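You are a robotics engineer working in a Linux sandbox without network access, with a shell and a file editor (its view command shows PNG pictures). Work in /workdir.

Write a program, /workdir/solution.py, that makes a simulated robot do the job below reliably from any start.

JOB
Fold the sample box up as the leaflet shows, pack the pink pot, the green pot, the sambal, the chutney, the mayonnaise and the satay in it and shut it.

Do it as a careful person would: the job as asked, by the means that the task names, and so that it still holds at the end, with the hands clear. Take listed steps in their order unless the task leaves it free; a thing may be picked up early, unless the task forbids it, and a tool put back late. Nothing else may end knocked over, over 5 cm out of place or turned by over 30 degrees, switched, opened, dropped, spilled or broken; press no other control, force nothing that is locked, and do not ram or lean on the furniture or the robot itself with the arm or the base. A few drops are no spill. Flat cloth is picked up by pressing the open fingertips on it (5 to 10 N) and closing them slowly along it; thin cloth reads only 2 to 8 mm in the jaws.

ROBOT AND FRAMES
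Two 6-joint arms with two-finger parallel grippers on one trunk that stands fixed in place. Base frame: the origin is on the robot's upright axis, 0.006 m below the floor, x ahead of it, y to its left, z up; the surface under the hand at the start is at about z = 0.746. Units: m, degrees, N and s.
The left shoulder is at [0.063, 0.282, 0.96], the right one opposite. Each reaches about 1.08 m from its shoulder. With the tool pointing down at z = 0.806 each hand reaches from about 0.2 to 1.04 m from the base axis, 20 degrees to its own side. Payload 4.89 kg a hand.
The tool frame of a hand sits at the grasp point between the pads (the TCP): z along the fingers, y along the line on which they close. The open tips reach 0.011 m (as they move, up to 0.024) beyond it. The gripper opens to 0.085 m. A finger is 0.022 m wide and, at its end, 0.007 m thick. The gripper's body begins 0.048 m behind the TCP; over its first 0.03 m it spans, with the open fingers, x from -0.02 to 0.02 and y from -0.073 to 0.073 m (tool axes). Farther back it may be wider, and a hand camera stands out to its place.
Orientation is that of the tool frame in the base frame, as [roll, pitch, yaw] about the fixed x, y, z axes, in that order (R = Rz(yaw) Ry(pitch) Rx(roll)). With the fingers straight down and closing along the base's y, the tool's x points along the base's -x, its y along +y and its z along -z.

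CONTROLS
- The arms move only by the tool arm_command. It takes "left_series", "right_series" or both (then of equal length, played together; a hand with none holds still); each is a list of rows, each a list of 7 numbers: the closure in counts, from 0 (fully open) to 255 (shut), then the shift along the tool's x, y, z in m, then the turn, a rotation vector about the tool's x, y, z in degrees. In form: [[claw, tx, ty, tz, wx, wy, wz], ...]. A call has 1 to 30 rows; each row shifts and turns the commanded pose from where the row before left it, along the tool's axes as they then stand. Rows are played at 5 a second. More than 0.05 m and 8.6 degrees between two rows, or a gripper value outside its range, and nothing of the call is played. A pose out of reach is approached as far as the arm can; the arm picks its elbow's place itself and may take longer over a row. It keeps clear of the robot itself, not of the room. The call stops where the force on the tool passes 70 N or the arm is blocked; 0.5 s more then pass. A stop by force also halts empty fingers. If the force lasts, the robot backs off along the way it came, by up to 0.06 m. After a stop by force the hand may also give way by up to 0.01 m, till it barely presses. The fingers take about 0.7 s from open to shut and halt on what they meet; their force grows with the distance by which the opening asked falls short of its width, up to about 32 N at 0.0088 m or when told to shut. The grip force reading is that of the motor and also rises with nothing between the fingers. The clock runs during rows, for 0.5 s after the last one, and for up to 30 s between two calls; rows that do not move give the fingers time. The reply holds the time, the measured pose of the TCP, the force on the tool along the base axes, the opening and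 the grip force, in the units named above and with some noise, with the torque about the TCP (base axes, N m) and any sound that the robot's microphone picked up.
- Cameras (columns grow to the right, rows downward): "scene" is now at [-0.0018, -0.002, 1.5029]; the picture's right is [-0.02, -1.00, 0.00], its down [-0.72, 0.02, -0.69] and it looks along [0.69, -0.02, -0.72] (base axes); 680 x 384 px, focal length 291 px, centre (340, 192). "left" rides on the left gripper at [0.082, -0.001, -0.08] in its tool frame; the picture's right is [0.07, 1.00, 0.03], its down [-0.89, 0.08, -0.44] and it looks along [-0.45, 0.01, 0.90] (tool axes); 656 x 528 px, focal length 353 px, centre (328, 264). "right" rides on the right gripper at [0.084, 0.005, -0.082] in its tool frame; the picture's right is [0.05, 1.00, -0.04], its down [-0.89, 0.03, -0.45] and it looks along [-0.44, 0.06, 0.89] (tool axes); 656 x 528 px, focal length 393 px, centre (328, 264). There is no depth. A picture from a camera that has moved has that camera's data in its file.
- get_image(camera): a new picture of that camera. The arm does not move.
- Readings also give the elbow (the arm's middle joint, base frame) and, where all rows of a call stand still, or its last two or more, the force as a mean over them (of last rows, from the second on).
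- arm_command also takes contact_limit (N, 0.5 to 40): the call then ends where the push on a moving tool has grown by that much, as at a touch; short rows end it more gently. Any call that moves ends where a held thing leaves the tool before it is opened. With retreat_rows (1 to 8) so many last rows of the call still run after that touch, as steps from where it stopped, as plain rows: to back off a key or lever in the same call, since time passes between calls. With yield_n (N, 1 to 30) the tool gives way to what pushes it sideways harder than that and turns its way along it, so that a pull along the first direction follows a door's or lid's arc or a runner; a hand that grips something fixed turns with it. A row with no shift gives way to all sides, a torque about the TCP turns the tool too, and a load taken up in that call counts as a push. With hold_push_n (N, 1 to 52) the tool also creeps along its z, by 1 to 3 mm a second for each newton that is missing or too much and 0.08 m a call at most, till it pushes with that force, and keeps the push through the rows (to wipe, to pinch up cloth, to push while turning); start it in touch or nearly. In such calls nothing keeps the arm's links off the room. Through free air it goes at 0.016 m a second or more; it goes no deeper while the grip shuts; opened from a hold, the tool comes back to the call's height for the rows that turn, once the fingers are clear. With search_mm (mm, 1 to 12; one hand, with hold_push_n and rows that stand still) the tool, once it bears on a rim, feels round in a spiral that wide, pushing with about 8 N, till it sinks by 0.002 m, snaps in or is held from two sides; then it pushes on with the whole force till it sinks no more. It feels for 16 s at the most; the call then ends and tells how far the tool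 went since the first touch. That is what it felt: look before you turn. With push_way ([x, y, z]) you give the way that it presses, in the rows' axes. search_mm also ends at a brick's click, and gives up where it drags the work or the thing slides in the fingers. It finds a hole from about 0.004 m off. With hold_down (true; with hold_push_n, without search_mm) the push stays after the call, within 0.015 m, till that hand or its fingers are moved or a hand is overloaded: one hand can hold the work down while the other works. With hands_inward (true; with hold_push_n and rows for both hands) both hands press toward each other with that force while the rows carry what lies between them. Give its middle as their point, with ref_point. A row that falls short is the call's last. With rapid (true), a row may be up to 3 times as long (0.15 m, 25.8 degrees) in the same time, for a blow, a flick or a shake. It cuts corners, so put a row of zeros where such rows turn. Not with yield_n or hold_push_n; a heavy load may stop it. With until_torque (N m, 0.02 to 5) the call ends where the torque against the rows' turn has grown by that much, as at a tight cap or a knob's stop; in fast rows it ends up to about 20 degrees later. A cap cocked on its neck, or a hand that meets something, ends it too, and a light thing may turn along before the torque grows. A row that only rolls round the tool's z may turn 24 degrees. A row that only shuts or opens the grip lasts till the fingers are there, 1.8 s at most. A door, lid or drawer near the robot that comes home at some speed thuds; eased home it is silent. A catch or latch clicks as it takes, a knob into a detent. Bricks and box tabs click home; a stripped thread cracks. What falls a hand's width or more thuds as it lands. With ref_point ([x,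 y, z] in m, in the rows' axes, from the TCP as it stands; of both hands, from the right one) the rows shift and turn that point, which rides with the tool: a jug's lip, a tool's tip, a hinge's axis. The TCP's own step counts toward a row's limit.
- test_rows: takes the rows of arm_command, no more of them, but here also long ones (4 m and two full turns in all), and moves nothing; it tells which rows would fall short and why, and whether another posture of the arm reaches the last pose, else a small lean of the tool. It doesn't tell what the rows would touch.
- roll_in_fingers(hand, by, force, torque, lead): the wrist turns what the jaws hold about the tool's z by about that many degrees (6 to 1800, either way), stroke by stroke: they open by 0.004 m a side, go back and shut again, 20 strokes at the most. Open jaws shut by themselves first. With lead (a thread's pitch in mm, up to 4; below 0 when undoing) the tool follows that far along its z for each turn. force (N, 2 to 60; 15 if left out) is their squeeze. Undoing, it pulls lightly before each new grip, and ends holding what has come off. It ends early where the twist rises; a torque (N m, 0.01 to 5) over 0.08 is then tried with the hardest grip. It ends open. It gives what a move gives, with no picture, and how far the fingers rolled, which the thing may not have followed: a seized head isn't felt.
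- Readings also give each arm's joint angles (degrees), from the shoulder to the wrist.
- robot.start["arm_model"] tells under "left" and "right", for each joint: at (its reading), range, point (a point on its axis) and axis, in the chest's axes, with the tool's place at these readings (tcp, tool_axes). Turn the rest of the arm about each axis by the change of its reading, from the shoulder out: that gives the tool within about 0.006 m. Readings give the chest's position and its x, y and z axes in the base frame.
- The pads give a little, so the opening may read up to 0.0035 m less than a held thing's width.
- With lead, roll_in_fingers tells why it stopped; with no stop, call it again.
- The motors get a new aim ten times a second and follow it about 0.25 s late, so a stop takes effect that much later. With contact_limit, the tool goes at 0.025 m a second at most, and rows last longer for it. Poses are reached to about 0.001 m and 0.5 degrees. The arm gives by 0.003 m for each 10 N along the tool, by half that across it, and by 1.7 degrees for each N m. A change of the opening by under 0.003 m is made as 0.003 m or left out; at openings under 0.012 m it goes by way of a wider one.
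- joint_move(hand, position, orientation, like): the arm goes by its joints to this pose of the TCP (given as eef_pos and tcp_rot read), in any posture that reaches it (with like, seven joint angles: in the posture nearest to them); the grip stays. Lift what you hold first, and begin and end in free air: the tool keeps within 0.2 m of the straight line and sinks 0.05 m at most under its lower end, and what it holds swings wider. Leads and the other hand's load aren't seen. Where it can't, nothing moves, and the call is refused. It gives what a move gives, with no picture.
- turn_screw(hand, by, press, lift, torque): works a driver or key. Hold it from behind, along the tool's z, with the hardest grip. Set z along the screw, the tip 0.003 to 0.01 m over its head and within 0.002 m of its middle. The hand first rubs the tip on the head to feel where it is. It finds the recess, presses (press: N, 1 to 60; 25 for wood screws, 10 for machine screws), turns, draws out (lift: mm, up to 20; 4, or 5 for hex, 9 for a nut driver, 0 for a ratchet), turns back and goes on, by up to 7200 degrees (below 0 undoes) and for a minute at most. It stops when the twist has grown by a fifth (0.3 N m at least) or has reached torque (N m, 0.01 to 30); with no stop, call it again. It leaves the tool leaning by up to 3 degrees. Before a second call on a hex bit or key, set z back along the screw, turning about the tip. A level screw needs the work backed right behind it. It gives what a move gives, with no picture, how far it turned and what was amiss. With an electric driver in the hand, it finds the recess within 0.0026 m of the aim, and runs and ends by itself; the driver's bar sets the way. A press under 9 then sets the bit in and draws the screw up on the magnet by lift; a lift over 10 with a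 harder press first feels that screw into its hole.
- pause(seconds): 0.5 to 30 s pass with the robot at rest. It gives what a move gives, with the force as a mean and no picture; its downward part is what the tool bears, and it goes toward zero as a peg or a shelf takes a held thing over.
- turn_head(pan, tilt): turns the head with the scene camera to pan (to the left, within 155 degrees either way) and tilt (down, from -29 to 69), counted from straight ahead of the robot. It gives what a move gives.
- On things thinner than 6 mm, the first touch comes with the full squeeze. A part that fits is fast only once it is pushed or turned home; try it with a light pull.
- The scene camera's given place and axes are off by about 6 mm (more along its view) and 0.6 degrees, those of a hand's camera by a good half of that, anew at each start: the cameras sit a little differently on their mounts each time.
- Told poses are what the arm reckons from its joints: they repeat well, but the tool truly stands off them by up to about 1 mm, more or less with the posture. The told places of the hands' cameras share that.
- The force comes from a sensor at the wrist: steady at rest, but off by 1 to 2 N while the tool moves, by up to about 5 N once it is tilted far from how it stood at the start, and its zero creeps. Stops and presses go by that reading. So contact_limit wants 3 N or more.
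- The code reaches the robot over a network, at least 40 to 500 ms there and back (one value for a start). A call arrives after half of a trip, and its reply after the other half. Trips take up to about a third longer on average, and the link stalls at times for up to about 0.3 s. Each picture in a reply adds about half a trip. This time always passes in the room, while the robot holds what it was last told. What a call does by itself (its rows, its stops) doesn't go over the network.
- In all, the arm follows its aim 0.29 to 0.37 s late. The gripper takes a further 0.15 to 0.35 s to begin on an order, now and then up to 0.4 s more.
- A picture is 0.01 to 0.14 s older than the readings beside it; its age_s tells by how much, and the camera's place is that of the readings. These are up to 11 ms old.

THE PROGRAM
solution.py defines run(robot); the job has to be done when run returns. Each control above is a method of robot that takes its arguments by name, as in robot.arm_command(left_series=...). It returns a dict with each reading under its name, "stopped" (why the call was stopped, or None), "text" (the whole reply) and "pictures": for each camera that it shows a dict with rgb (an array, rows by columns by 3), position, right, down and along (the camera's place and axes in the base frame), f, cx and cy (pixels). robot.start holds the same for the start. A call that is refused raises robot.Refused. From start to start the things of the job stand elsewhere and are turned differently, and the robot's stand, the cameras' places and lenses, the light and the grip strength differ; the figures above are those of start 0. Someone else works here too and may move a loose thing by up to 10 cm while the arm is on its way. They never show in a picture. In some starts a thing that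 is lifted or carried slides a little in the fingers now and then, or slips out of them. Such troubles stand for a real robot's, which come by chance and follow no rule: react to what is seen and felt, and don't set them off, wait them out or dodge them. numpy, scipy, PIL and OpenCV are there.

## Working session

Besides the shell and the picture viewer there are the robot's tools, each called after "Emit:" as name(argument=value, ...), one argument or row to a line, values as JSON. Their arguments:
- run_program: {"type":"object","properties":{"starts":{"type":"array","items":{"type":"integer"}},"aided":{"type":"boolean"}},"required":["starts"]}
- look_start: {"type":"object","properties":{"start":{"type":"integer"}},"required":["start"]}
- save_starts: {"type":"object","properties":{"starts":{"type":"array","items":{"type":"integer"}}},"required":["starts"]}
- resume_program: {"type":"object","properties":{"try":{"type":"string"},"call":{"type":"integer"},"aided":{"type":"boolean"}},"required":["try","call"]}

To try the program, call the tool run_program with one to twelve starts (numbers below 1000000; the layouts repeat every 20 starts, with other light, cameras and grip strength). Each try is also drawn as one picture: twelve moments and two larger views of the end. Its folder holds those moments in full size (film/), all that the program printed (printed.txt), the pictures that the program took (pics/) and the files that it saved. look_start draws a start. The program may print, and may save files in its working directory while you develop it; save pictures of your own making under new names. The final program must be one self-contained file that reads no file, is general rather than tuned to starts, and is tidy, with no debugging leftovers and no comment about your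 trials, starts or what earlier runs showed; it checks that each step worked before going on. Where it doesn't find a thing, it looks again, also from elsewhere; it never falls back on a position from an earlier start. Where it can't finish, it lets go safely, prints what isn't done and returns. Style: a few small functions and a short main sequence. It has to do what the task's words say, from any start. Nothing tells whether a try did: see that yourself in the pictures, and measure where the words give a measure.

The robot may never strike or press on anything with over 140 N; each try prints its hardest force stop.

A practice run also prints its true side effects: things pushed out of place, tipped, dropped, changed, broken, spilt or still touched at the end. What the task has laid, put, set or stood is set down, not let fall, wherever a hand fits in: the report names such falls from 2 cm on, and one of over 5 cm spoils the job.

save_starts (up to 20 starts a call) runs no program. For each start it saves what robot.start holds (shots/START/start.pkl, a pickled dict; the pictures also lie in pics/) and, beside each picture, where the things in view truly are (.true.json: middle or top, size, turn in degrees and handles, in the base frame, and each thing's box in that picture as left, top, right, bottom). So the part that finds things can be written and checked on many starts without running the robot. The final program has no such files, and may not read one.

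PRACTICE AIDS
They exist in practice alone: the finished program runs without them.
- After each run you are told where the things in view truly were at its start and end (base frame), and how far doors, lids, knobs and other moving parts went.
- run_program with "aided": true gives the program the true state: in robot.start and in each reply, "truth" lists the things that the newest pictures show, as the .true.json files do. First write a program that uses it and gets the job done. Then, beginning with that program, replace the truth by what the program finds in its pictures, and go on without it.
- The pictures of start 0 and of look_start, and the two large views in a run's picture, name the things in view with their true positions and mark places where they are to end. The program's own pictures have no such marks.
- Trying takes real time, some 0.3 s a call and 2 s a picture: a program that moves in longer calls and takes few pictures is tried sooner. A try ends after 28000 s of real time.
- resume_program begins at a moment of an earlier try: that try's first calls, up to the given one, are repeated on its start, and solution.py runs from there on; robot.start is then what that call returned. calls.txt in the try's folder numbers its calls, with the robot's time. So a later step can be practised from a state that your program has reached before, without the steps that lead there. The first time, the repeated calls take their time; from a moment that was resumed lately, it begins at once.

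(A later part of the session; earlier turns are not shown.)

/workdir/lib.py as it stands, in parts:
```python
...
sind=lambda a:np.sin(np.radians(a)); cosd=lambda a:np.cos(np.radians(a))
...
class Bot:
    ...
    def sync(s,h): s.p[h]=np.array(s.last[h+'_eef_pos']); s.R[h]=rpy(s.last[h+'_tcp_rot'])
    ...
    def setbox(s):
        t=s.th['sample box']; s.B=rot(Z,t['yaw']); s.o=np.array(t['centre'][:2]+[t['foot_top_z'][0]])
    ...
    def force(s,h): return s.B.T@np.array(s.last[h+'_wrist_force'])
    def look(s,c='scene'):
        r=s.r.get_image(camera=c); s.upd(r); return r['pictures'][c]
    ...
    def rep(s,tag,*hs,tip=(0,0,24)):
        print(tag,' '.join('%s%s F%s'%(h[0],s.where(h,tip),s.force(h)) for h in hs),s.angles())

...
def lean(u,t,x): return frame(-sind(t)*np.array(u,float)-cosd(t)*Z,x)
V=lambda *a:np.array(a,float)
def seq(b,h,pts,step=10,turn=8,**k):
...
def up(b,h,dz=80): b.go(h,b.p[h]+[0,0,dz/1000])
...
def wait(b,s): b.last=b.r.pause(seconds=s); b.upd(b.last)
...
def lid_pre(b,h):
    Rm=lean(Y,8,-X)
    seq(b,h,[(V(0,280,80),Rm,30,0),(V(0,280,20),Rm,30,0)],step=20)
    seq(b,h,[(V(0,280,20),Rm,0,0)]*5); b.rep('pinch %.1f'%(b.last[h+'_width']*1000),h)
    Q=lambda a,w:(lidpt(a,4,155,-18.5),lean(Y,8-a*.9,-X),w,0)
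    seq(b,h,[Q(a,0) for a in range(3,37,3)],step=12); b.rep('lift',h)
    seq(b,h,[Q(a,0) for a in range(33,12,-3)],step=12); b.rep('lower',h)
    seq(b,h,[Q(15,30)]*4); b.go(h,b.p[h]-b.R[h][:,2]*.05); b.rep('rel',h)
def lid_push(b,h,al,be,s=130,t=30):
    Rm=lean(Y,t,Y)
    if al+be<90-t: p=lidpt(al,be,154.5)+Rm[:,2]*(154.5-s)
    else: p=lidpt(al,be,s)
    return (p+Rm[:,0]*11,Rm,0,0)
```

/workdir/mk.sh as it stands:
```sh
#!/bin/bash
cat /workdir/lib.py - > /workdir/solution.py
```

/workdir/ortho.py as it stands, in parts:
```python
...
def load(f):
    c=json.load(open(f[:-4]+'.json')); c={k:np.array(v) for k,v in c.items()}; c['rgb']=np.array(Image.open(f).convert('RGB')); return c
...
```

View /workdir/v/a.png

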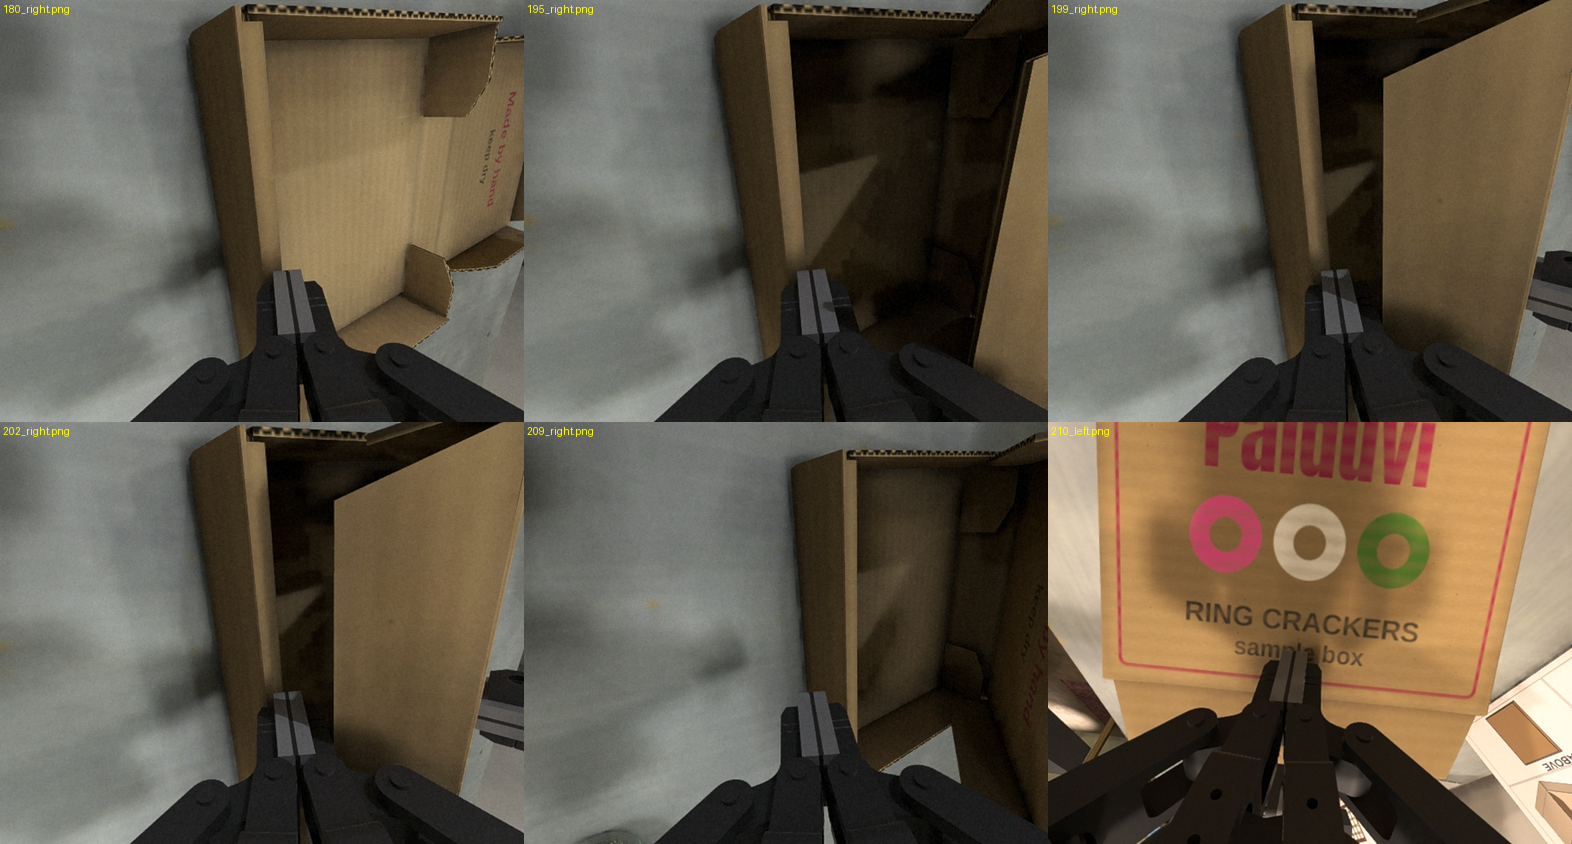

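View /workdir/runs/017_start6/film.png

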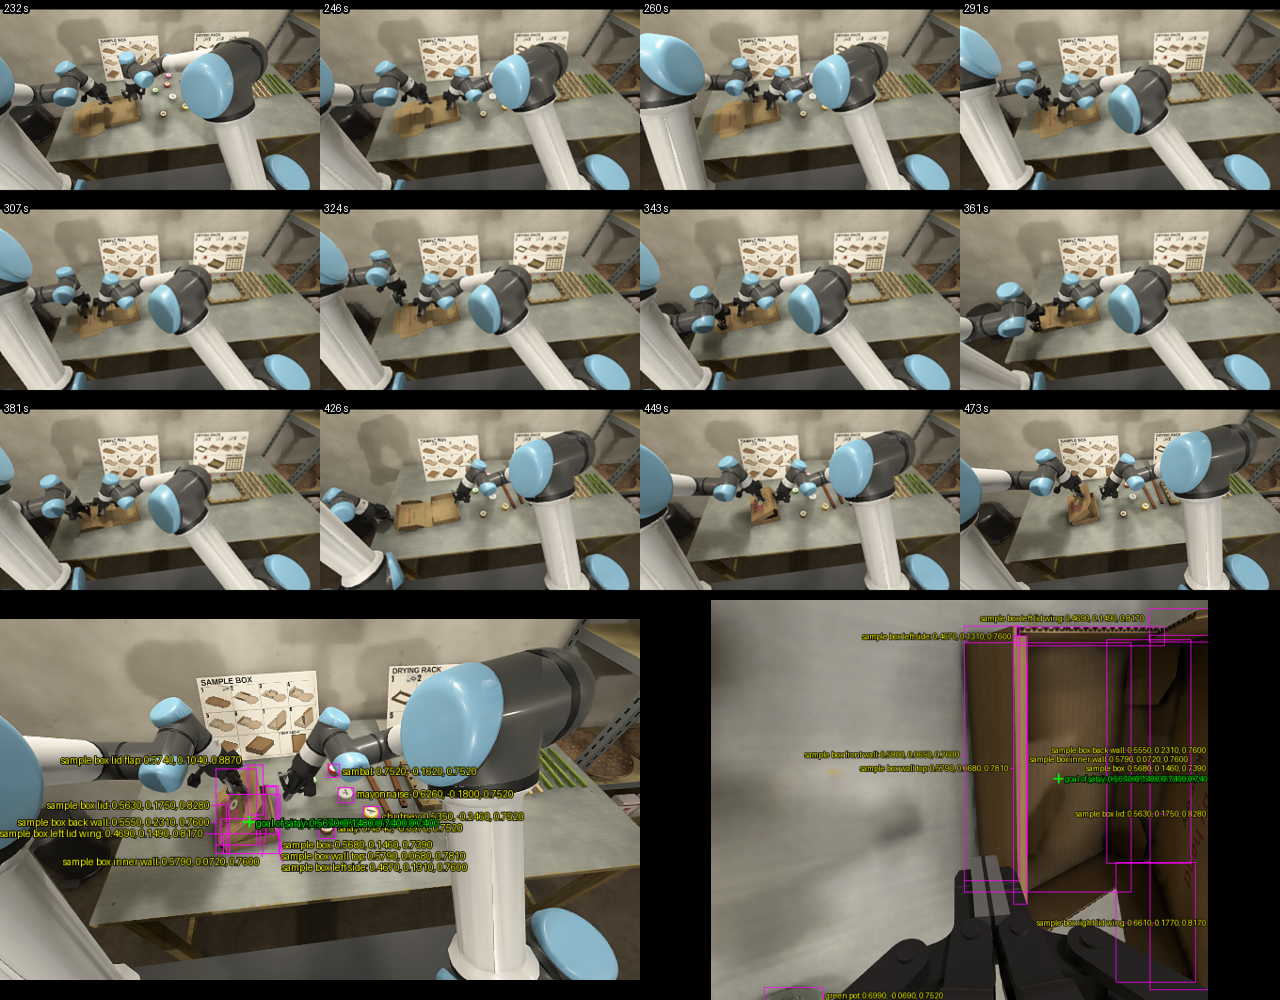

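View /workdir/start0/pics/000_scene.png

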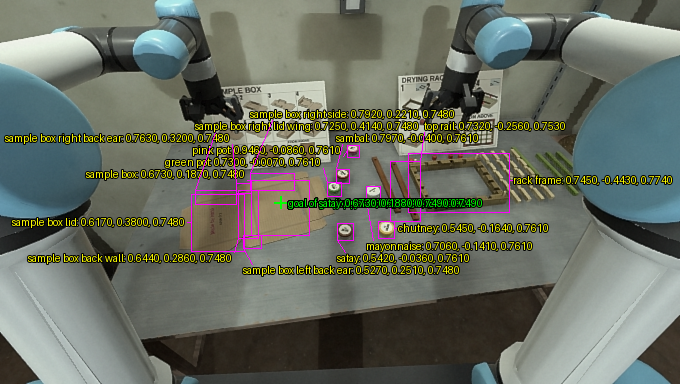

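```bash
cd /workdir && grep -n "" runs/017_start6/calls.txt | sed -n '168,196p' | cut -c1-150; python3 - <<'E'
import json
t=json.load(open('/workdir/shots/6/pics/000_scene.true.json'))
for k in t: print({a:b for a,b in k.items() if a not in('box',)})
E
```

```text
Traceback (most recent call last):
  File "<stdin>", line 3, in <module>
AttributeError: 'str' object has no attribute 'items'
```

```bash
cd /workdir && tail -95 runs/017_start6/calls.txt | cut -c1-110 | sed -n '1,200p' | tail -52; python3 - <<'E'
import json
t=json.load(open('/workdir/shots/6/pics/000_scene.true.json'))
print(t.keys())
for k in t['things']: print(k)
E
```

```text
113 330.2 s arm_command
114 334.4 s arm_command
115 336.9 s arm_command
116 342.8 s arm_command
117 343.2 s get_image
118 354.5 s pause
119 358.6 s arm_command
120 360.1 s arm_command
121 360.6 s get_image
122 361.3 s get_image
123 362.1 s get_image
124 366.3 s arm_command
125 369.2 s arm_command
126 372.1 s arm_command
127 374.6 s arm_command
128 380.6 s arm_command
129 381.2 s get_image
130 392.5 s pause
131 395.7 s arm_command
132 397.2 s arm_command
133 399.0 s arm_command
134 402.9 s arm_command
135 405.4 s arm_command
136 406.0 s get_image
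137 408.1 s arm_command
138 410.8 s arm_command
139 414.6 s arm_command
140 417.1 s arm_command
141 419.9 s arm_command
142 421.5 s arm_command
143 425.8 s arm_command
144 432.4 s arm_command
145 433.0 s get_image
146 438.4 s arm_command
147 442.3 s arm_command
148 444.4 s arm_command
149 446.4 s arm_command
150 446.9 s get_image
151 449.1 s arm_command
152 451.1 s arm_command
153 451.5 s get_image
154 453.7 s arm_command
155 455.6 s arm_command
156 456.1 s get_image
157 459.9 s arm_command
158 461.6 s arm_command
159 463.1 s arm_command
160 464.7 s arm_command
161 466.2 s arm_command
162 471.2 s arm_command
163 471.7 s get_image
164 472.4 s get_image
dict_keys(['time_s', 'things'])
{'name': 'sample box', 'centre': [0.562, 0.142, 0.738], 'size': [0.203, 0.163, 0.003], 'yaw': 9.0, 'tilt': 0, 'foot_top_z': [0.737, 0.74], 'box': [236, 186, 299, 251]}
{'name': 'pink pot', 'centre': [0.85, -0.188, 0.752], 'size': [0.048, 0.048, 0.03], 'yaw': -179.0, 'tilt': 0, 'foot_top_z': [0.737, 0.767], 'box': [352, 135, 365, 148]}
{'name': 'sample box inside', 'top': [0.562, 0.143, 0.74], 'size': [0.176, 0.126], 'yaw': 9.0}
{'name': 'green pot', 'centre': [0.699, -0.069, 0.752], 'size': [0.048, 0.048, 0.03], 'yaw': 122.0, 'tilt': 0, 'foot_top_z': [0.737, 0.767], 'box': [323, 166, 337, 181]}
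{'name': 'sambal', 'centre': [0.752, -0.162, 0.752], 'size': [0.048, 0.048, 0.03], 'yaw': -129.0, 'tilt': 0, 'foot_top_z': [0.737, 0.767], 'box': [348, 153, 362, 168]}
{'name': 'chutney', 'centre': [0.535, -0.246, 0.752], 'size': [0.048, 0.048, 0.03], 'yaw': -116.0, 'tilt': 0, 'foot_top_z': [0.737, 0.767], 'box': [386, 199, 402, 216]}
{'name': 'mayonnaise', 'centre': [0.626, -0.18, 0.752], 'size': [0.048, 0.048, 0.03], 'yaw': -173.0, 'tilt': 0, 'foot_top_z': [0.737, 0.767], 'box': [359, 179, 375, 195]}
{'name': 'satay', 'centre': [0.494, -0.097, 0.752], 'size': [0.048, 0.048, 0.03], 'yaw': 84.0, 'tilt': 0, 'foot_top_z': [0.737, 0.767], 'box': [339, 214, 355, 233]}
{'name': 'sample box back wall', 'centre': [0.546, 0.243, 0.738], 'moves': 'turns', 'axis': [0.99, 0.16, 0.0], 'pivot': [0.549, 0.222, 0.738], 'now': -0.0, 'shut_open': [90.0, 0.0], 'box': [222, 197, 241, 255]}
{'name': 'sample box left back ear', 'centre': [0.424, 0.223, 0.738], 'handles': [[0.43, 0.242, 0.738]], 'moves': 'turns', 'axis': [0.99, 0.16, 0.0], 'pivot': [0.428, 0.199, 0.738], 'now': 0.0, 'shut_open': [90.0, 0.0], 'box': [224, 251, 244, 267]}
{'name': 'sample box left side', 'centre': [0.441, 0.122, 0.738], 'moves': 'turns', 'axis': [-0.16, 0.99, 0.0], 'pivot': [0.462, 0.125, 0.738], 'now': 0.0, 'shut_open': [90.0, 0.0], 'box': [243, 237, 301, 264]}
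{'name': 'sample box lid', 'centre': [0.53, 0.34, 0.738], 'moves': 'turns', 'axis': [0.99, 0.16, 0.0], 'pivot': [0.542, 0.265, 0.738], 'now': 0.0, 'shut_open': [90.0, 0.0], 'box': [166, 200, 225, 268]}
{'name': 'top rail', 'centre': [0.662, -0.293, 0.743], 'size': [0.279, 0.02, 0.013], 'yaw': 7.0, 'tilt': 0, 'foot_top_z': [0.737, 0.75], 'box': [381, 149, 418, 212]}
{'name': 'sample box left lid wing', 'centre': [0.418, 0.325, 0.738], 'handles': [[0.406, 0.333, 0.738]], 'moves': 'turns', 'axis': [-0.16, 0.99, 0.0], 'pivot': [0.434, 0.325, 0.738], 'now': 0.0, 'shut_open': [90.0, 0.0], 'box': [169, 254, 223, 278]}
{'name': 'sample box right back ear', 'centre': [0.667, 0.262, 0.738], 'handles': [[0.66, 0.28, 0.738]], 'moves': 'turns', 'axis': [0.99, 0.16, 0.0], 'pivot': [0.672, 0.239, 0.738], 'now': 0.0, 'shut_open': [90.0, 0.0], 'box': [221, 187, 237, 199]}
{'name': 'sample box right side', 'centre': [0.684, 0.161, 0.738], 'moves': 'turns', 'axis': [0.16, -0.99, 0.0], 'pivot': [0.662, 0.158, 0.738], 'now': 0.0, 'shut_open': [90.0, 0.0], 'box': [236, 177, 286, 196]}
```

```bash
cd /workdir && ./mk.sh <<'E'
def run(robot):
    b=Bot(robot); b.look(R); b.setbox(); b.hide=['front','side','top','inner','ear']
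    Rm=lean(-Y,30,-Y)
    seq(b,R,[(V(0,-77,100),Rm,0,0),(V(0,-77,58),Rm,0,0)],step=25); seq(b,R,[(V(0,-77,43),Rm,0,0)],step=3); b.rep('hold',R); b.look(R)
    lid_pre(b,L)
    p=lid_push(b,L,10,0,140)
    seq(b,L,[(p[0]+V(0,20,90),)+p[1:],(p[0]+V(0,20,0),)+p[1:]],step=25)
    seq(b,L,[lid_push(b,L,a,5,135) for a in range(10,91,5)],step=16); b.look(); b.rep('up',L,R)
    for be in (30,55,62,66,70,74,77,80):
        seq(b,L,[lid_push(b,L,90,a,115,20) for a in np.linspace(be-(20 if be<60 else 2),be,3)],step=16); b.rep('be%d'%be,L,R)
        if be in (70,77,80): b.look(R)
        if np.linalg.norm(b.force(L))>30: return
    seq(b,R,[(V(0,-80,56),Rm,0,0),(V(0,-130,70),Rm,0,0)],step=6); b.rep('R off',L)
    for be in (85,88,90,92,95):
        seq(b,L,[lid_push(b,L,90,be,115,20)],step=4); b.rep('be%d'%be,L)
    b.look(R)
    seq(b,L,[(V(0,-10,130),lean(Y,20,Y),0,0)],step=5); b.look(R); b.rep('off',L); wait(b,10); b.look(L); b.rep('later')
E
```

```text
(no output)
```

Emit:
resume_program(
  try="017_start6",
  call=133,
  aided=true,
)

```text
start 6: the program ran to its end; ended at 449 s after 22 calls; force stops 0; side effects: sample box front is still touched; sample box roll is still touched; sample box lid is still touched; sample box flap is still touched; picture: runs/018_start6/film.png
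truly, at the start (base frame, m): sample box middle [0.562, 0.142, 0.738], turned 9.0 degrees; pink pot middle [0.85, -0.188, 0.752], turned -179.0 degrees; sample box inside top [0.562, 0.143, 0.74], turned 9.0 degrees; green pot middle [0.699, -0.069, 0.752], turned 122.0 degrees; sambal middle [0.752, -0.162, 0.752], turned -129.0 degrees; chutney middle [0.535, -0.246, 0.752], turned -116.0 degrees; mayonnaise middle [0.626, -0.18, 0.752], turned -173.0 degrees; satay middle [0.494, -0.097, 0.752], turned 84.0 degrees; sample box back wall middle [0.546, 0.243, 0.738], turned to -0.0 degrees (shut 90.0, open 0.0); sample box left back ear middle [0.424, 0.223, 0.738], turned to 0.0 degrees (shut 90.0, open 0.0); sample box left side middle [0.441, 0.122, 0.738], turned to 0.0 degrees (shut 90.0, open 0.0); sample box lid middle [0.53, 0.34, 0.738], turned to 0.0 degrees (shut 90.0, open 0.0); top rail middle [0.662, -0.293, 0.743], turned 7.0 degrees; sample box left lid wing middle [0.418, 0.325, 0.738], turned to 0.0 degrees (shut 90.0, open 0.0); sample box right back ear middle [0.667, 0.262, 0.738], turned to 0.0 degrees (shut 90.0, open 0.0); sample box right side middle [0.684, 0.161, 0.738], turned to 0.0 degrees (shut 90.0, open 0.0)
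truly, at the end (base frame, m): sample box middle [0.568, 0.142, 0.738], turned 9.0 degrees; sample box inside top [0.568, 0.143, 0.74], turned 9.0 degrees; green pot middle [0.699, -0.069, 0.752], turned 122.0 degrees; chutney middle [0.535, -0.246, 0.752], turned -116.0 degrees; mayonnaise middle [0.626, -0.18, 0.752], turned -173.0 degrees; satay middle [0.494, -0.097, 0.752], turned 84.0 degrees; sample box wall top middle [0.58, 0.064, 0.782], turned to 80.3 degrees (shut 90.0, open 0.0); sample box lid flap middle [0.579, 0.068, 0.821], turned to 65.0 degrees (shut 90.0, open 0.0); sample box lid middle [0.566, 0.151, 0.807], turned to 70.9 degrees (shut 90.0, open 0.0); sample box front wall middle [0.58, 0.061, 0.76], turned to 89.4 degrees (shut 90.0, open 0.0); sample box inner wall middle [0.579, 0.068, 0.762], turned to 98.6 degrees (shut 90.0, open 0.0); sample box left lid wing middle [0.472, 0.129, 0.793], turned to 92.1 degrees (shut 90.0, open 0.0); sample box right lid wing middle [0.662, 0.158, 0.793], turned to 93.8 degrees (shut 90.0, open 0.0); sample box back wall middle [0.556, 0.223, 0.76], turned to 89.5 degrees (shut 90.0, open 0.0); sample box left side middle [0.467, 0.127, 0.76], turned to 88.6 degrees (shut 90.0, open 0.0); sample box right side middle [0.669, 0.157, 0.76], turned to 88.6 degrees (shut 90.0, open 0.0)
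truly, parts that move: sample box back wall turns from 90 (shut) to 0 (open) degrees: -0 at the start, -0.1 to 90.6 on the way, 89.5 at the end; sample box left back ear turns from 90 (shut) to 0 (open) degrees: 0 at the start, 0 to 89.2 on the way, 89.2 at the end; sample box left side turns from 90 (shut) to 0 (open) degrees: 0 at the start, 0 to 88.6 on the way, 88.6 at the end; sample box lid turns from 90 (shut) to 0 (open) degrees: 0 at the start, 0 to 70.9 on the way, 70.9 at the end; sample box left lid wing turns from 90 (shut) to 0 (open) degrees: 0 at the start, 0 to 92.2 on the way, 92.1 at the end; sample box right back ear turns from 90 (shut) to 0 (open) degrees: 0 at the start, 0 to 88.7 on the way, 88.7 at the end; sample box right side turns from 90 (shut) to 0 (open) degrees: 0 at the start, 0 to 88.6 on the way, 88.6 at the end; sample box right lid wing turns from 90 (shut) to 0 (open) degrees: 93.9 at the start, 93.8 to 93.9 on the way, 93.8 at the end
hold r[ -0.3 -76.9  47.6] F[-4.1 -2.3  9.2] LLW=92 LF=85 RLW=94 box [0.2 1.  2. ] y9 t0
pinch 3.2 l[ -0.2 280.5  19.8] F[-0.1 -0.6  0. ] LLW=92 LF=82 RLW=94 box [0.2 1.  2. ] y9 t0
lift l[ -0.  224.2 141.4] F[0.6 2.4 0.7] BW=26 LLW=92 L=17 LF=72 RLW=94 box [1.1 0.8 2. ] y9 t0
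lower l[  0.1 265.2  81.4] F[1.5 2.2 0.9] BW=12 LLW=92 L=8 LF=76 RLW=94 box [ 1.  -0.2  1. ] y9 t0
rel l[ -0.7 259.  129.8] F[ 0.3 -0.7  0.2] BW=6 LLW=92 L=2 LF=77 RLW=94 box [ 1.  -0.2  1. ] y9 t0
up l[ -0.5  80.8 174.2] F[ 0.2  0.9 -0.2] r[  0.7 -77.9  47.6] F[-2.2 -4.   8.5] BW=81 LLW=92 L=15 LF=77 RLW=94 box [1.1 0.8 4. ] y9 t1
be30 l[  0.1  36.5 141.9] F[0.7 1.9 1.1] r[  0.7 -77.6  47.5] F[-2.1 -2.8  8.8] BW=91 LLW=92 L=29 LF=77 RLW=94 box [1.1 0.8 2. ] y9 t0
be55 l[ -0.   -0.9 108.5] F[-0.   1.1  1.1] r[  0.7 -77.5  47.5] F[-2.1 -2.6  8.9] BW=91 LLW=92 L=54 LF=77 RLW=94 box [1.1 0.8 2. ] y9 t0
be62 l[ 0.2 -9.1 96.8] F[0.7 0.8 1.1] r[  0.7 -77.5  47.5] F[-1.4 -2.6  8.5] BW=91 LLW=92 L=61 LF=77 RLW=94 box [1.1 0.8 1. ] y9 t0
be66 l[  0.1 -12.4  89.1] F[-0.3  0.5  1.5] r[  0.7 -77.5  47.5] F[-1.6 -2.5  8.3] BW=91 LLW=92 L=65 LF=77 RLW=94 box [1.1 0.8 1. ] y9 t0
be70 l[  0.2 -14.4  85. ] F[-3.7  3.8  8.1] r[  0.7 -78.3  46.9] F[-1.7 -5.1  6.9] BW=91 LLW=92 L=67 LF=75 RLW=94 box [1.1 0.8 1. ] y9 t0
be74 l[  0.2 -15.3  82.3] F[-5.8 11.2 20.8] r[  0.6 -80.7  45.3] F[ -1.1 -12.2   3. ] BW=91 LLW=92 L=69 LF=70 RLW=94 box [1.1 0.8 1. ] y9 t0
be77 l[  0.  -15.3  80.2] F[-7.7 15.6 28.7] r[  0.6 -82.8  44.4] F[ -1.4 -17.8  -0.9] BW=90 LLW=92 L=71 LF=65 RLW=94 box [1.1 0.8 1. ] y9 t0
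```

```bash
cd /workdir && ./mk.sh <<'E'
def run(robot):
    b=Bot(robot); b.look(R); b.setbox(); b.hide=['front','side','top','inner','ear']
    Rm=lean(Y,8,-X); C=lambda y,z:(V(0,y,z),Rm,0,0)
    seq(b,L,[C(305,70),C(305,25)],step=25)
    seq(b,L,[C(275,25),C(262,20),C(255,12),C(255,5)],step=5); b.rep('flat',L); b.look(L)
    seq(b,L,[C(255,0)],step=5); b.rep('flat',L); wait(b,10)
    seq(b,L,[C(255,12),C(262,25),C(280,45)],step=5); b.rep('rel',L); up(b,L,40)
    up(b,R,90); b.sync(R)
    Rm=lean(-Y,45,-Y)
    seq(b,R,[(V(0,-88,100),Rm,0,0),(V(0,-88,52),Rm,0,0)],step=25); seq(b,R,[(V(0,-88,36),Rm,0,0)],step=3); b.rep('hold',R); b.look(R)
    A=lambda a,r:(V(0,81.5+r*cosd(a),r*sind(a)-0.5),lean(Y,6+a*0.0,-X),45,1)
    seq(b,L,[A(10,210),A(0,210)],step=25)
    seq(b,L,[A(0,194)],step=3); b.rep('pushed',L,R)
    seq(b,L,[A(a,194) for a in range(0,28,3)],step=10); b.look(L); b.rep('lifted',L,R)
    seq(b,L,[A(a,194) for a in range(27,10,-3)]+[A(10,215)],step=10); b.look(L); b.rep('rel',L,R)
    up(b,L,60)
E
```

```text
(no output)
```

Emit:
resume_program(
  try="017_start6",
  call=132,
  aided=true,
)

```text
start 6: the program ran to its end; ended at 448 s after 19 calls; force stops 0; side effects: sample box front is still touched; picture: runs/019_start6/film.png
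truly, at the start (base frame, m): sample box middle [0.562, 0.142, 0.738], turned 9.0 degrees; pink pot middle [0.85, -0.188, 0.752], turned -179.0 degrees; sample box inside top [0.562, 0.143, 0.74], turned 9.0 degrees; green pot middle [0.699, -0.069, 0.752], turned 122.0 degrees; sambal middle [0.752, -0.162, 0.752], turned -129.0 degrees; chutney middle [0.535, -0.246, 0.752], turned -116.0 degrees; mayonnaise middle [0.626, -0.18, 0.752], turned -173.0 degrees; satay middle [0.494, -0.097, 0.752], turned 84.0 degrees; sample box back wall middle [0.546, 0.243, 0.738], turned to -0.0 degrees (shut 90.0, open 0.0); sample box left back ear middle [0.424, 0.223, 0.738], turned to 0.0 degrees (shut 90.0, open 0.0); sample box left side middle [0.441, 0.122, 0.738], turned to 0.0 degrees (shut 90.0, open 0.0); sample box lid middle [0.53, 0.34, 0.738], turned to 0.0 degrees (shut 90.0, open 0.0); top rail middle [0.662, -0.293, 0.743], turned 7.0 degrees; sample box left lid wing middle [0.418, 0.325, 0.738], turned to 0.0 degrees (shut 90.0, open 0.0); sample box right back ear middle [0.667, 0.262, 0.738], turned to 0.0 degrees (shut 90.0, open 0.0); sample box right side middle [0.684, 0.161, 0.738], turned to 0.0 degrees (shut 90.0, open 0.0)
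truly, at the end (base frame, m): sample box middle [0.568, 0.141, 0.739], turned 9.0 degrees; sample box inside top [0.567, 0.143, 0.74], turned 9.0 degrees; chutney middle [0.535, -0.246, 0.752], turned -116.0 degrees; mayonnaise middle [0.626, -0.18, 0.752], turned -173.0 degrees; satay middle [0.494, -0.097, 0.752], turned 84.0 degrees; sample box wall top middle [0.579, 0.064, 0.782], turned to 80.3 degrees (shut 90.0, open 0.0); sample box front wall middle [0.58, 0.061, 0.76], turned to 90.2 degrees (shut 90.0, open 0.0); sample box inner wall middle [0.579, 0.068, 0.761], turned to 98.6 degrees (shut 90.0, open 0.0); sample box lid flap middle [0.526, 0.411, 0.758], turned to 103.5 degrees (shut 90.0, open 0.0); sample box lid middle [0.537, 0.34, 0.74], turned to 1.0 degrees (shut 90.0, open 0.0); sample box left side middle [0.467, 0.126, 0.76], turned to 88.5 degrees (shut 90.0, open 0.0); sample box right side middle [0.668, 0.157, 0.76], turned to 88.6 degrees (shut 90.0, open 0.0); sample box left lid wing middle [0.442, 0.328, 0.756], turned to 92.1 degrees (shut 90.0, open 0.0); sample box right lid wing middle [0.632, 0.357, 0.756], turned to 93.8 degrees (shut 90.0, open 0.0); sample box left back ear middle [0.479, 0.207, 0.761], turned to 89.2 degrees (shut 90.0, open 0.0); sample box right back ear middle [0.632, 0.231, 0.761], turned to 88.7 degrees (shut 90.0, open 0.0)
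truly, parts that move: sample box back wall turns from 90 (shut) to 0 (open) degrees: -0 at the start, -0.2 to 14.3 on the way, -0.2 at the end; sample box left back ear turns from 90 (shut) to 0 (open) degrees: 0 at the start, 0 to 89.2 on the way, 89.2 at the end; sample box left side turns from 90 (shut) to 0 (open) degrees: 0 at the start, 0 to 88.6 on the way, 88.5 at the end; sample box lid turns from 90 (shut) to 0 (open) degrees: 0 at the start, 0 to 15.2 on the way, 1 at the end; sample box left lid wing turns from 90 (shut) to 0 (open) degrees: 0 at the start, 0 to 92.2 on the way, 92.1 at the end; sample box right back ear turns from 90 (shut) to 0 (open) degrees: 0 at the start, 0 to 88.7 on the way, 88.7 at the end; sample box right side turns from 90 (shut) to 0 (open) degrees: 0 at the start, 0 to 88.6 on the way, 88.6 at the end; sample box right lid wing turns from 90 (shut) to 0 (open) degrees: 93.9 at the start, 93.8 to 93.9 on the way, 93.8 at the end
flat l[  0.3 254.8   6.2] F[ 0.1 -2.1  4.7] LLW=92 LF=172 RLW=94 box [0.2 1.  2. ] y9 t0
flat l[  0.4 254.7   5.7] F[-3.4 -2.4 18.1] LLW=92 LF=172 RLW=94 box [0.2 1.  2. ] y9 t0
rel l[ -0.  280.4  45. ] F[ 0.1 -0.5 -0.3] LLW=92 LF=104 RLW=94 box [0.2 1.  2. ] y9 t0
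hold r[ -0.7 -88.7  38.1] F[-3.9 -5.   3.7] LLW=92 LF=104 RLW=94 box [0.2 1.  2. ] y9 t0
pushed l[  0.8 255.4   0.5] F[-1.8  5.3  5.8] r[ -0.6 -88.6  38.1] F[-3.3 -4.9  3.1] LLW=92 LF=104 RLW=94 box [0.2 1.  2. ] y9 t0
lifted l[  0.5 232.8  86.6] F[-0.1  4.8  1. ] r[ -0.2 -88.6  38. ] F[-2.3 -4.7  3. ] BW=14 LLW=92 L=15 LF=104 RLW=94 box [0. 0. 1.] y9 t0
rel l[  0.8 270.5  35.6] F[ 0.2 -0.6  0.4] r[  0.  -88.6  38. ] F[-2.1 -4.7  3. ] LLW=92 L=1 LF=104 RLW=94 box [ 1.  -0.2  2. ] y9 t0
```

```bash
cd /workdir && tail -3 runs/019_start6/calls.txt && ./mk.sh <<'E'
def run(robot):
    b=Bot(robot); b.look(R); b.setbox(); b.hide=['front','side','top','inner','ear']
    Rm=lean(-Y,45,-Y)
    seq(b,R,[(V(0,-88,33),Rm,0,0)],step=3); b.rep('hold',R)
    A=lambda a,r:(V(0,81.5+r*cosd(a),r*sind(a)-0.5),lean(Y,6+a*0.0,-X),45,1)
    seq(b,L,[A(10,210),A(0,210)],step=25)
    seq(b,L,[A(0,194)],step=3); b.rep('pushed',L,R)
    seq(b,L,[A(a,194-a*.05) for a in range(0,52,3)],step=10); b.look(L); b.rep('lifted',L,R)
    seq(b,L,[A(a,196) for a in range(48,10,-3)]+[A(10,215)],step=10); b.look(L); b.rep('rel',L,R)
    up(b,L,60)
    p=lid_push(b,L,10,0,140)
    seq(b,L,[(p[0]+V(0,20,90),)+p[1:],(p[0]+V(0,20,0),)+p[1:]],step=25)
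    seq(b,L,[lid_push(b,L,a,5,135) for a in range(10,91,5)],step=16); b.look(); b.rep('up',L,R)
    for be in (30,55,66,70,74,77,80):
        seq(b,L,[lid_push(b,L,90,a,115,20) for a in np.linspace(be-(20 if be<60 else 2),be,3)],step=16); b.rep('be%d'%be,L,R)
        if be in (74,77,80): b.look(R)
        if np.linalg.norm(b.force(L))>30: return
    seq(b,R,[(V(0,-90,50),Rm,0,0),(V(0,-130,70),Rm,0,0)],step=6); b.rep('R off',L)
    for be in (85,88,90,92,95):
        seq(b,L,[lid_push(b,L,90,be,115,20)],step=4); b.rep('be%d'%be,L)
    b.look(R)
    seq(b,L,[(V(0,-10,130),lean(Y,20,Y),0,0)],step=5); b.look(R); b.rep('off',L); wait(b,10); b.look(L); b.rep('later')
E
```

```text
149 445.2 s arm_command
150 445.7 s get_image
151 447.5 s arm_command
```

Emit:
resume_program(
  try="019_start6",
  call=151,
  aided=true,
)

```text
start 6: the program ran to its end; ended at 531 s after 34 calls; force stops 0; side effects: sample box lid is still touched; picture: runs/020_start6/film.png
truly, at the start (base frame, m): sample box middle [0.562, 0.142, 0.738], turned 9.0 degrees; pink pot middle [0.85, -0.188, 0.752], turned -179.0 degrees; sample box inside top [0.562, 0.143, 0.74], turned 9.0 degrees; green pot middle [0.699, -0.069, 0.752], turned 122.0 degrees; sambal middle [0.752, -0.162, 0.752], turned -129.0 degrees; chutney middle [0.535, -0.246, 0.752], turned -116.0 degrees; mayonnaise middle [0.626, -0.18, 0.752], turned -173.0 degrees; satay middle [0.494, -0.097, 0.752], turned 84.0 degrees; sample box back wall middle [0.546, 0.243, 0.738], turned to -0.0 degrees (shut 90.0, open 0.0); sample box left back ear middle [0.424, 0.223, 0.738], turned to 0.0 degrees (shut 90.0, open 0.0); sample box left side middle [0.441, 0.122, 0.738], turned to 0.0 degrees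 (shut 90.0, open 0.0); sample box lid middle [0.53, 0.34, 0.738], turned to 0.0 degrees (shut 90.0, open 0.0); top rail middle [0.662, -0.293, 0.743], turned 7.0 degrees; sample box left lid wing middle [0.418, 0.325, 0.738], turned to 0.0 degrees (shut 90.0, open 0.0); sample box right back ear middle [0.667, 0.262, 0.738], turned to 0.0 degrees (shut 90.0, open 0.0); sample box right side middle [0.684, 0.161, 0.738], turned to 0.0 degrees (shut 90.0, open 0.0)
truly, at the end (base frame, m): sample box middle [0.568, 0.144, 0.739], turned 8.0 degrees; pink pot middle [0.85, -0.188, 0.752], turned -179.0 degrees; green pot middle [0.699, -0.069, 0.752], turned 122.0 degrees; sambal middle [0.752, -0.162, 0.752], turned -129.0 degrees; chutney middle [0.535, -0.246, 0.752], turned -116.0 degrees; mayonnaise middle [0.626, -0.18, 0.752], turned -173.0 degrees; satay middle [0.494, -0.097, 0.752], turned 84.0 degrees; sample box lid flap middle [0.573, 0.106, 0.859], turned to 103.3 degrees (shut 90.0, open 0.0); sample box lid middle [0.563, 0.173, 0.828], turned to 62.9 degrees (shut 90.0, open 0.0); sample box wall top middle [0.579, 0.066, 0.782], turned to 80.3 degrees (shut 90.0, open 0.0); sample box front wall middle [0.58, 0.063, 0.76], turned to 89.4 degrees (shut 90.0, open 0.0); sample box inner wall middle [0.579, 0.07, 0.762], turned to 98.6 degrees (shut 90.0, open 0.0); sample box right lid wing middle [0.66, 0.175, 0.817], turned to 93.5 degrees (shut 90.0, open 0.0); sample box left lid wing middle [0.47, 0.146, 0.817], turned to 91.9 degrees (shut 90.0, open 0.0); sample box back wall middle [0.555, 0.228, 0.76], turned to 79.1 degrees (shut 90.0, open 0.0); sample box right side middle [0.668, 0.159, 0.76], turned to 89.4 degrees (shut 90.0, open 0.0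)
truly, parts that move: sample box back wall turns from 90 (shut) to 0 (open) degrees: -0 at the start, -0.2 to 90.6 on the way, 79.1 at the end; sample box left back ear turns from 90 (shut) to 0 (open) degrees: 0 at the start, 0 to 90.1 on the way, 90.1 at the end; sample box left side turns from 90 (shut) to 0 (open) degrees: 0 at the start, 0 to 89.4 on the way, 89.4 at the end; sample box lid turns from 90 (shut) to 0 (open) degrees: 0 at the start, 0 to 92.3 on the way, 62.9 at the end; sample box left lid wing turns from 90 (shut) to 0 (open) degrees: 0 at the start, 0 to 92.2 on the way, 91.9 at the end; sample box right back ear turns from 90 (shut) to 0 (open) degrees: 0 at the start, 0 to 90.1 on the way, 88.7 at the end; sample box right side turns from 90 (shut) to 0 (open) degrees: 0 at the start, 0 to 89.4 on the way, 89.4 at the end; sample box lid flap turns from 90 (shut) to 0 (open) degrees: 85.3 at the start, 85.3 to 172 on the way, 103.3 at the end
hold r[ -0.4 -88.8  37.3] F[-5.2 -6.5 10.3] LLW=92 L=1 LF=104 RLW=94 box [0. 0. 2.] y9 t0
pushed l[  0.3 254.5   0.3] F[-1.1  6.7  3.4] r[ -0.3 -88.8  37.1] F[-4.1 -6.7 10.1] LLW=92 L=1 LF=104 RLW=94 box [0. 0. 1.] y9 t0
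lifted l[  0.6 179.5 148. ] F[ 0.9  1.  -0.3] r[ -0.1 -89.   37. ] F[-4.4 -6.7  9.7] BW=25 LLW=92 L=33 LF=104 RLW=94 box [0. 0. 2.] y9 t0
rel l[  0.1 269.9  36.9] F[ 0.1 -0.3  0.5] r[  0.  -88.6  36.8] F[-3.7 -6.5  9.8] BW=4 LLW=92 L=9 LF=103 RLW=94 box [0.2 1.  1. ] y9 t0
up l[  0.6  81.  173.7] F[-1.   1.2  0. ] r[  0.3 -88.5  36.5] F[-2.4 -5.5  9.2] BW=68 LLW=92 L=33 LF=103 RLW=94 box [0.2 1.  2. ] y9 t0
be30 l[  0.4  35.7 141.5] F[-0.6  1.   1.1] r[  0.3 -88.5  36.4] F[-2.3 -5.1  8.5] BW=90 LLW=92 L=31 LF=103 RLW=94 box [0.2 1.  1. ] y9 t0
be55 l[  0.6  -1.6 108.4] F[0.1 1.3 0.9] r[  0.3 -88.5  36.4] F[-2.6 -5.4  8.8] BW=91 LLW=92 L=54 LF=103 RLW=94 box [0.2 1.  1. ] y9 t0
be66 l[  0.1 -12.9  89.6] F[1.  0.3 2. ] r[  0.3 -88.5  36.4] F[-2.1 -5.1  9.2] BW=91 LLW=92 L=65 LF=103 RLW=94 box [0.2 1.  1. ] y9 t0
be70 l[  0.2 -16.   82.1] F[ 0.1 -0.   1.3] r[  0.3 -88.5  36.4] F[-2.5 -5.5  8.6] BW=91 LLW=92 L=69 LF=103 RLW=94 box [0.2 1.  1. ] y9 t0
be74 l[  0.4 -18.   74.7] F[0.5 0.2 1.6] r[  0.3 -88.5  36.4] F[-2.4 -5.7  8.9] BW=91 LLW=92 L=74 LF=103 RLW=94 box [0.2 1.  1. ] y9 t0
be77 l[  0.5 -20.1  69.1] F[ 0.9 -0.   1.9] r[  0.3 -88.5  36.4] F[-2.2 -5.2  8.6] BW=91 LLW=92 L=78 LF=103 RLW=94 box [0.2 1.  1. ] y9 t0
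be80 l[  0.5 -21.1  62.6] F[-1.   0.1  1.4] r[  0.3 -88.5  36.4] F[-2.2 -5.1  8.8] BW=91 LLW=92 L=82 LF=103 RLW=94 box [0.2 1.  1. ] y9 t0
R off l[  0.9 -21.   62.5] F[-0.2  0.1  1.3] BW=91 LLW=92 L=82 LF=103 RLW=94 box [0.5 3.  1. ] y9 t0
be85 l[  0.6 -22.8  52.8] F[ 0.1 -0.5  1.8] BW=90 LLW=92 L=88 LF=103 RLW=94 box [0.5 3.  1. ] y9 t0
be88 l[  0.6 -23.2  47.4] F[-0.   1.   2.9] BW=91 LLW=92 L=91 LF=103 RLW=94 box [0.5 3.  1. ] y9 t0
be90 l[  0.6 -22.8  44.9] F[-1.3  0.   7.1] BW=91 LLW=92 L=92 LF=103 RLW=94 box [0.5 3.  1. ] y9 t0
be92 l[  0.7 -22.9  44.6] F[-3.3  0.5 15.6] BW=91 LLW=92 L=92 LF=103 RLW=94 box [0.5 3.  1. ] y9 t0
be95 l[  0.7 -22.8  44.4] F[-6.7  1.1 30.5] BW=91 LLW=92 L=92 LF=104 RLW=94 box [0.5 3.  1. ] y9 t0
off l[  0.8 -10.8 130.3] F[-0.4  0.2 -0.1] BW=79 LLW=92 L=63 LF=103 RLW=94 box [0.5 3.  2. ] y8 t0
later  BW=79 LLW=92 L=63 LF=103 RLW=94 box [0.5 3.  2. ] y8 t0
```

```bash
cd /workdir && cat >> lib.py <<'E'
def horn(t,dz=0,a=13.5):
    return (V(0,-83+(a-11)*cosd(t),46+(a-11)*sind(t)+dz),lean(-Y,t,-Y),0,0)
def lid_lift(b):
    seq(b,R,[horn(30,55),horn(30,8)],step=25); seq(b,R,[horn(30,-7)],step=3); b.rep('hold',R)
    A=lambda a,r:(V(0,81.5+r*cosd(a),r*sind(a)-0.5),lean(Y,6+a*0.0,-X),45,1)
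    seq(b,L,[A(20,225),A(10,210),A(0,210)],step=25)
    seq(b,L,[A(0,194)],step=3); b.rep('pushed',L,R)
    seq(b,L,[A(a,194-a*.05) for a in range(0,52,3)],step=10); b.rep('lifted',L,R)
    seq(b,L,[A(a,196) for a in range(48,10,-3)]+[A(10,215)],step=10); b.rep('rel',L,R)
    up(b,L,60)
    p=lid_push(b,L,10,0,140)
    seq(b,L,[(p[0]+V(0,20,90),)+p[1:],(p[0]+V(0,20,0),)+p[1:]],step=25)
    seq(b,L,[lid_push(b,L,a,5,135) for a in range(10,91,5)],step=16); b.look(); b.rep('up',L,R)
def lid_close(b):
    def to(be,n=1,d=0):
        seq(b,L,[lid_push(b,L,90,a,105,30) for a in np.linspace(be-d,be,n)],step=16); b.rep('be%d'%be,L,R)
        if np.linalg.norm(b.force(L))>35: b.look(R); raise SystemExit
    to(30,4,20); to(55,4,20); to(65,2,5); to(69); b.look(R)
    seq(b,R,[horn(t,-7) for t in (25,20,15,8)],step=3); b.look(R); b.rep('horn',L,R)
    for be in (73,77,81): to(be)
    b.look(R)
    seq(b,R,[horn(8,4),horn(30,15,-40)],step=6); b.rep('R off',L)
    for be in (85,88,90,92): to(be)
    b.look(R)
    seq(b,L,[(V(0,0,130),lean(Y,30,Y),0,0)],step=5); b.look(R); b.rep('off',L); wait(b,10); b.look(); b.rep('later')
E
./mk.sh <<'E'
def run(robot):
    b=Bot(robot); b.look(R); b.setbox(); b.hide=['front','side','top','inner','ear']
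    lid_lift(b); lid_close(b)
E
```

```text
(no output)
```

Emit:
resume_program(
  try="017_start6",
  call=133,
  aided=true,
)

```text
start 6: the program ran to its end; ended at 485 s after 33 calls; force stops 5, the hardest at 102 N; side effects: none; picture: runs/021_start6/film.png
truly, at the start (base frame, m): sample box middle [0.562, 0.142, 0.738], turned 9.0 degrees; pink pot middle [0.85, -0.188, 0.752], turned -179.0 degrees; sample box inside top [0.562, 0.143, 0.74], turned 9.0 degrees; green pot middle [0.699, -0.069, 0.752], turned 122.0 degrees; sambal middle [0.752, -0.162, 0.752], turned -129.0 degrees; chutney middle [0.535, -0.246, 0.752], turned -116.0 degrees; mayonnaise middle [0.626, -0.18, 0.752], turned -173.0 degrees; satay middle [0.494, -0.097, 0.752], turned 84.0 degrees; sample box back wall middle [0.546, 0.243, 0.738], turned to -0.0 degrees (shut 90.0, open 0.0); sample box left back ear middle [0.424, 0.223, 0.738], turned to 0.0 degrees (shut 90.0, open 0.0); sample box left side middle [0.441, 0.122, 0.738], turned to 0.0 degrees (shut 90.0, open 0.0); sample box lid middle [0.53, 0.34, 0.738], turned to 0.0 degrees (shut 90.0, open 0.0); top rail middle [0.662, -0.293, 0.743], turned 7.0 degrees; sample box left lid wing middle [0.418, 0.325, 0.738], turned to 0.0 degrees (shut 90.0, open 0.0); sample box right back ear middle [0.667, 0.262, 0.738], turned to 0.0 degrees (shut 90.0, open 0.0); sample box right side middle [0.684, 0.161, 0.738], turned to 0.0 degrees (shut 90.0, open 0.0)
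truly, at the end (base frame, m): sample box middle [0.572, 0.138, 0.739], turned 8.0 degrees; green pot middle [0.699, -0.069, 0.752], turned 122.0 degrees; sambal middle [0.752, -0.162, 0.752], turned -129.0 degrees; chutney middle [0.535, -0.246, 0.752], turned -116.0 degrees; mayonnaise middle [0.626, -0.18, 0.752], turned -173.0 degrees; satay middle [0.494, -0.097, 0.752], turned 84.0 degrees; sample box wall top middle [0.582, 0.06, 0.783], turned to 71.9 degrees (shut 90.0, open 0.0); sample box front wall middle [0.583, 0.057, 0.76], turned to 89.7 degrees (shut 90.0, open 0.0); sample box inner wall middle [0.582, 0.064, 0.763], turned to 106.7 degrees (shut 90.0, open 0.0); sample box lid flap middle [0.58, 0.072, 0.777], turned to 78.2 degrees (shut 90.0, open 0.0); sample box lid middle [0.57, 0.153, 0.787], turned to 98.3 degrees (shut 90.0, open 0.0); sample box left lid wing middle [0.478, 0.136, 0.771], turned to 105.5 degrees (shut 90.0, open 0.0); sample box back wall middle [0.56, 0.223, 0.76], turned to 76.8 degrees (shut 90.0, open 0.0); sample box right lid wing middle [0.662, 0.161, 0.771], turned to 105.6 degrees (shut 90.0, open 0.0); sample box left side middle [0.47, 0.124, 0.76], turned to 87.9 degrees (shut 90.0, open 0.0); sample box left back ear middle [0.466, 0.178, 0.76], turned to 172.0 degrees (shut 90.0, open 0.0)
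truly, parts that move: sample box back wall turns from 90 (shut) to 0 (open) degrees: -0 at the start, -2.1 to 77.6 on the way, 76.8 at the end; sample box left back ear turns from 90 (shut) to 0 (open) degrees: 0 at the start, 0 to 172 on the way, 172 at the end; sample box left side turns from 90 (shut) to 0 (open) degrees: 0 at the start, 0 to 91.8 on the way, 87.9 at the end; sample box lid turns from 90 (shut) to 0 (open) degrees: 0 at the start, 0 to 103.3 on the way, 98.3 at the end; sample box left lid wing turns from 90 (shut) to 0 (open) degrees: 0 at the start, 0 to 130.4 on the way, 105.5 at the end; sample box right back ear turns from 90 (shut) to 0 (open) degrees: 0 at the start, 0 to 88.7 on the way, 88.7 at the end; sample box right side turns from 90 (shut) to 0 (open) degrees: 0 at the start, 0 to 91.8 on the way, 87.6 at the end; sample box lid flap turns from 90 (shut) to 0 (open) degrees: 85.3 at the start, 52.9 to 85.3 on the way, 78.2 at the end
 at 99 N | stopped in row 4 (left hand): the force on the tool passed its limit at 99 N (the readings are from after the stop); the commanded pose is now the measured one
be69 l[  3.1  15.7 123.2] F[-2.3  3.1  4.6] r[  2.1 -85.   45.3] F[-2.1 -2.4  0.7] BW=70 LLW=87 L=66 LF=69 RLW=87 box [ 2.7 -2.4  1. ] y8 t0
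   >> stops so far: 3, the hardest at 99 N
horn l[  3.7  15.1 122.3] F[-0.5  0.8  1. ] r[  2.  -84.6  46. ] F[-1.3 -3.4  4.6] BW=70 LLW=89 L=66 LF=69 RLW=89 box [ 2.7 -2.4  1. ] y8 t0
   >> stops so far: 4, the hardest at 102 N | stopped in row 4 (left hand): the force on the tool passed its limit at 102 N (the readings are from after the stop); the commanded pose is now the measured one
be73 l[  4.8  11.2 119.7] F[-2.   2.4  2.8] r[  1.7 -84.8  46.2] F[-2.1 -0.7  3.7] BW=72 LLW=91 L=66 LF=69 RLW=91 box [ 3.6 -2.6  2. ] y8 t0
   >> stops so far: 5, the hardest at 102 N | stopped in row 4 (left hand): the force on the tool passed its limit at 101 N (the readings are from after the stop); the commanded pose is now the measured one
be77 l[  6.6   9.1 118.1] F[-2.9  4.1  4.9] r[  2.6 -85.7  46.6] F[-1.1 -1.   2.5] BW=72 LLW=102 L=66 LF=69 RLW=102 box [ 4.5 -3.7  2. ] y8 t0
   >> stops so far: 5, the hardest at 102 N
be81 l[  0.9 -12.1  58.7] F[1.  2.4 8.2] r[  2.5 -85.8  46.5] F[ 0.3 -1.   1.8] BW=75 LLW=107 L=99 LF=78 RLW=108 box [ 4.5 -3.7  1. ] y8 t0
   >> stops so far: 5, the hardest at 102 N
R off l[  0.6 -12.3  56.8] F[1.  0.6 3.7] BW=76 LLW=108 L=100 LF=78 RLW=109 box [ 4.5 -3.7  1. ] y8 t0
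   >> stops so far: 5, the hardest at 102 N
be85 l[  0.6 -12.8  55.2] F[-2.7  2.1 17. ] r[   2.3 -132.    42.2] F[-1.  -1.2 -2. ] BW=76 LLW=110 L=100 LF=78 RLW=111 box [ 4.5 -3.7  1. ] y8 t0
   >> stops so far: 5, the hardest at 102 N
be88 l[  0.6 -13.1  52.8] F[-4.8  2.9 24.8] r[   2.2 -132.1   42.3] F[-1.1 -0.3 -2.4] BW=77 LLW=117 L=101 LF=78 RLW=118 box [ 4.5 -3.7  1. ] y8 t0
   >> stops so far: 5, the hardest at 102 N
be90 l[  0.7 -13.9  50.6] F[-5.6  2.5 28.7] r[   2.2 -132.1   42.4] F[-1.1 -0.6 -2. ] BW=77 LLW=126 L=102 LF=78 RLW=127 box [ 4.5 -3.7  1. ] y8 t0
   >> stops so far: 5, the hardest at 102 N
be92 l[  0.6 -14.1  48.8] F[-3.8 -0.5 32.6] r[   2.2 -132.2   42.4] F[-1.2 -0.5 -2.2] BW=78 LLW=130 L=103 LF=78 RLW=130 box [ 4.5 -3.7  1. ] y8 t0
   >> stops so far: 5, the hardest at 102 N
off l[ -1.2  -0.8 129.1] F[0.  0.2 0.2] BW=77 LLW=109 L=99 LF=78 RLW=109 box [ 4.5 -3.7  2. ] y8 t0
later  BW=77 LLW=106 L=98 LF=78 RLW=106 box [ 4.5 -3.7  2. ] y8 t0
```

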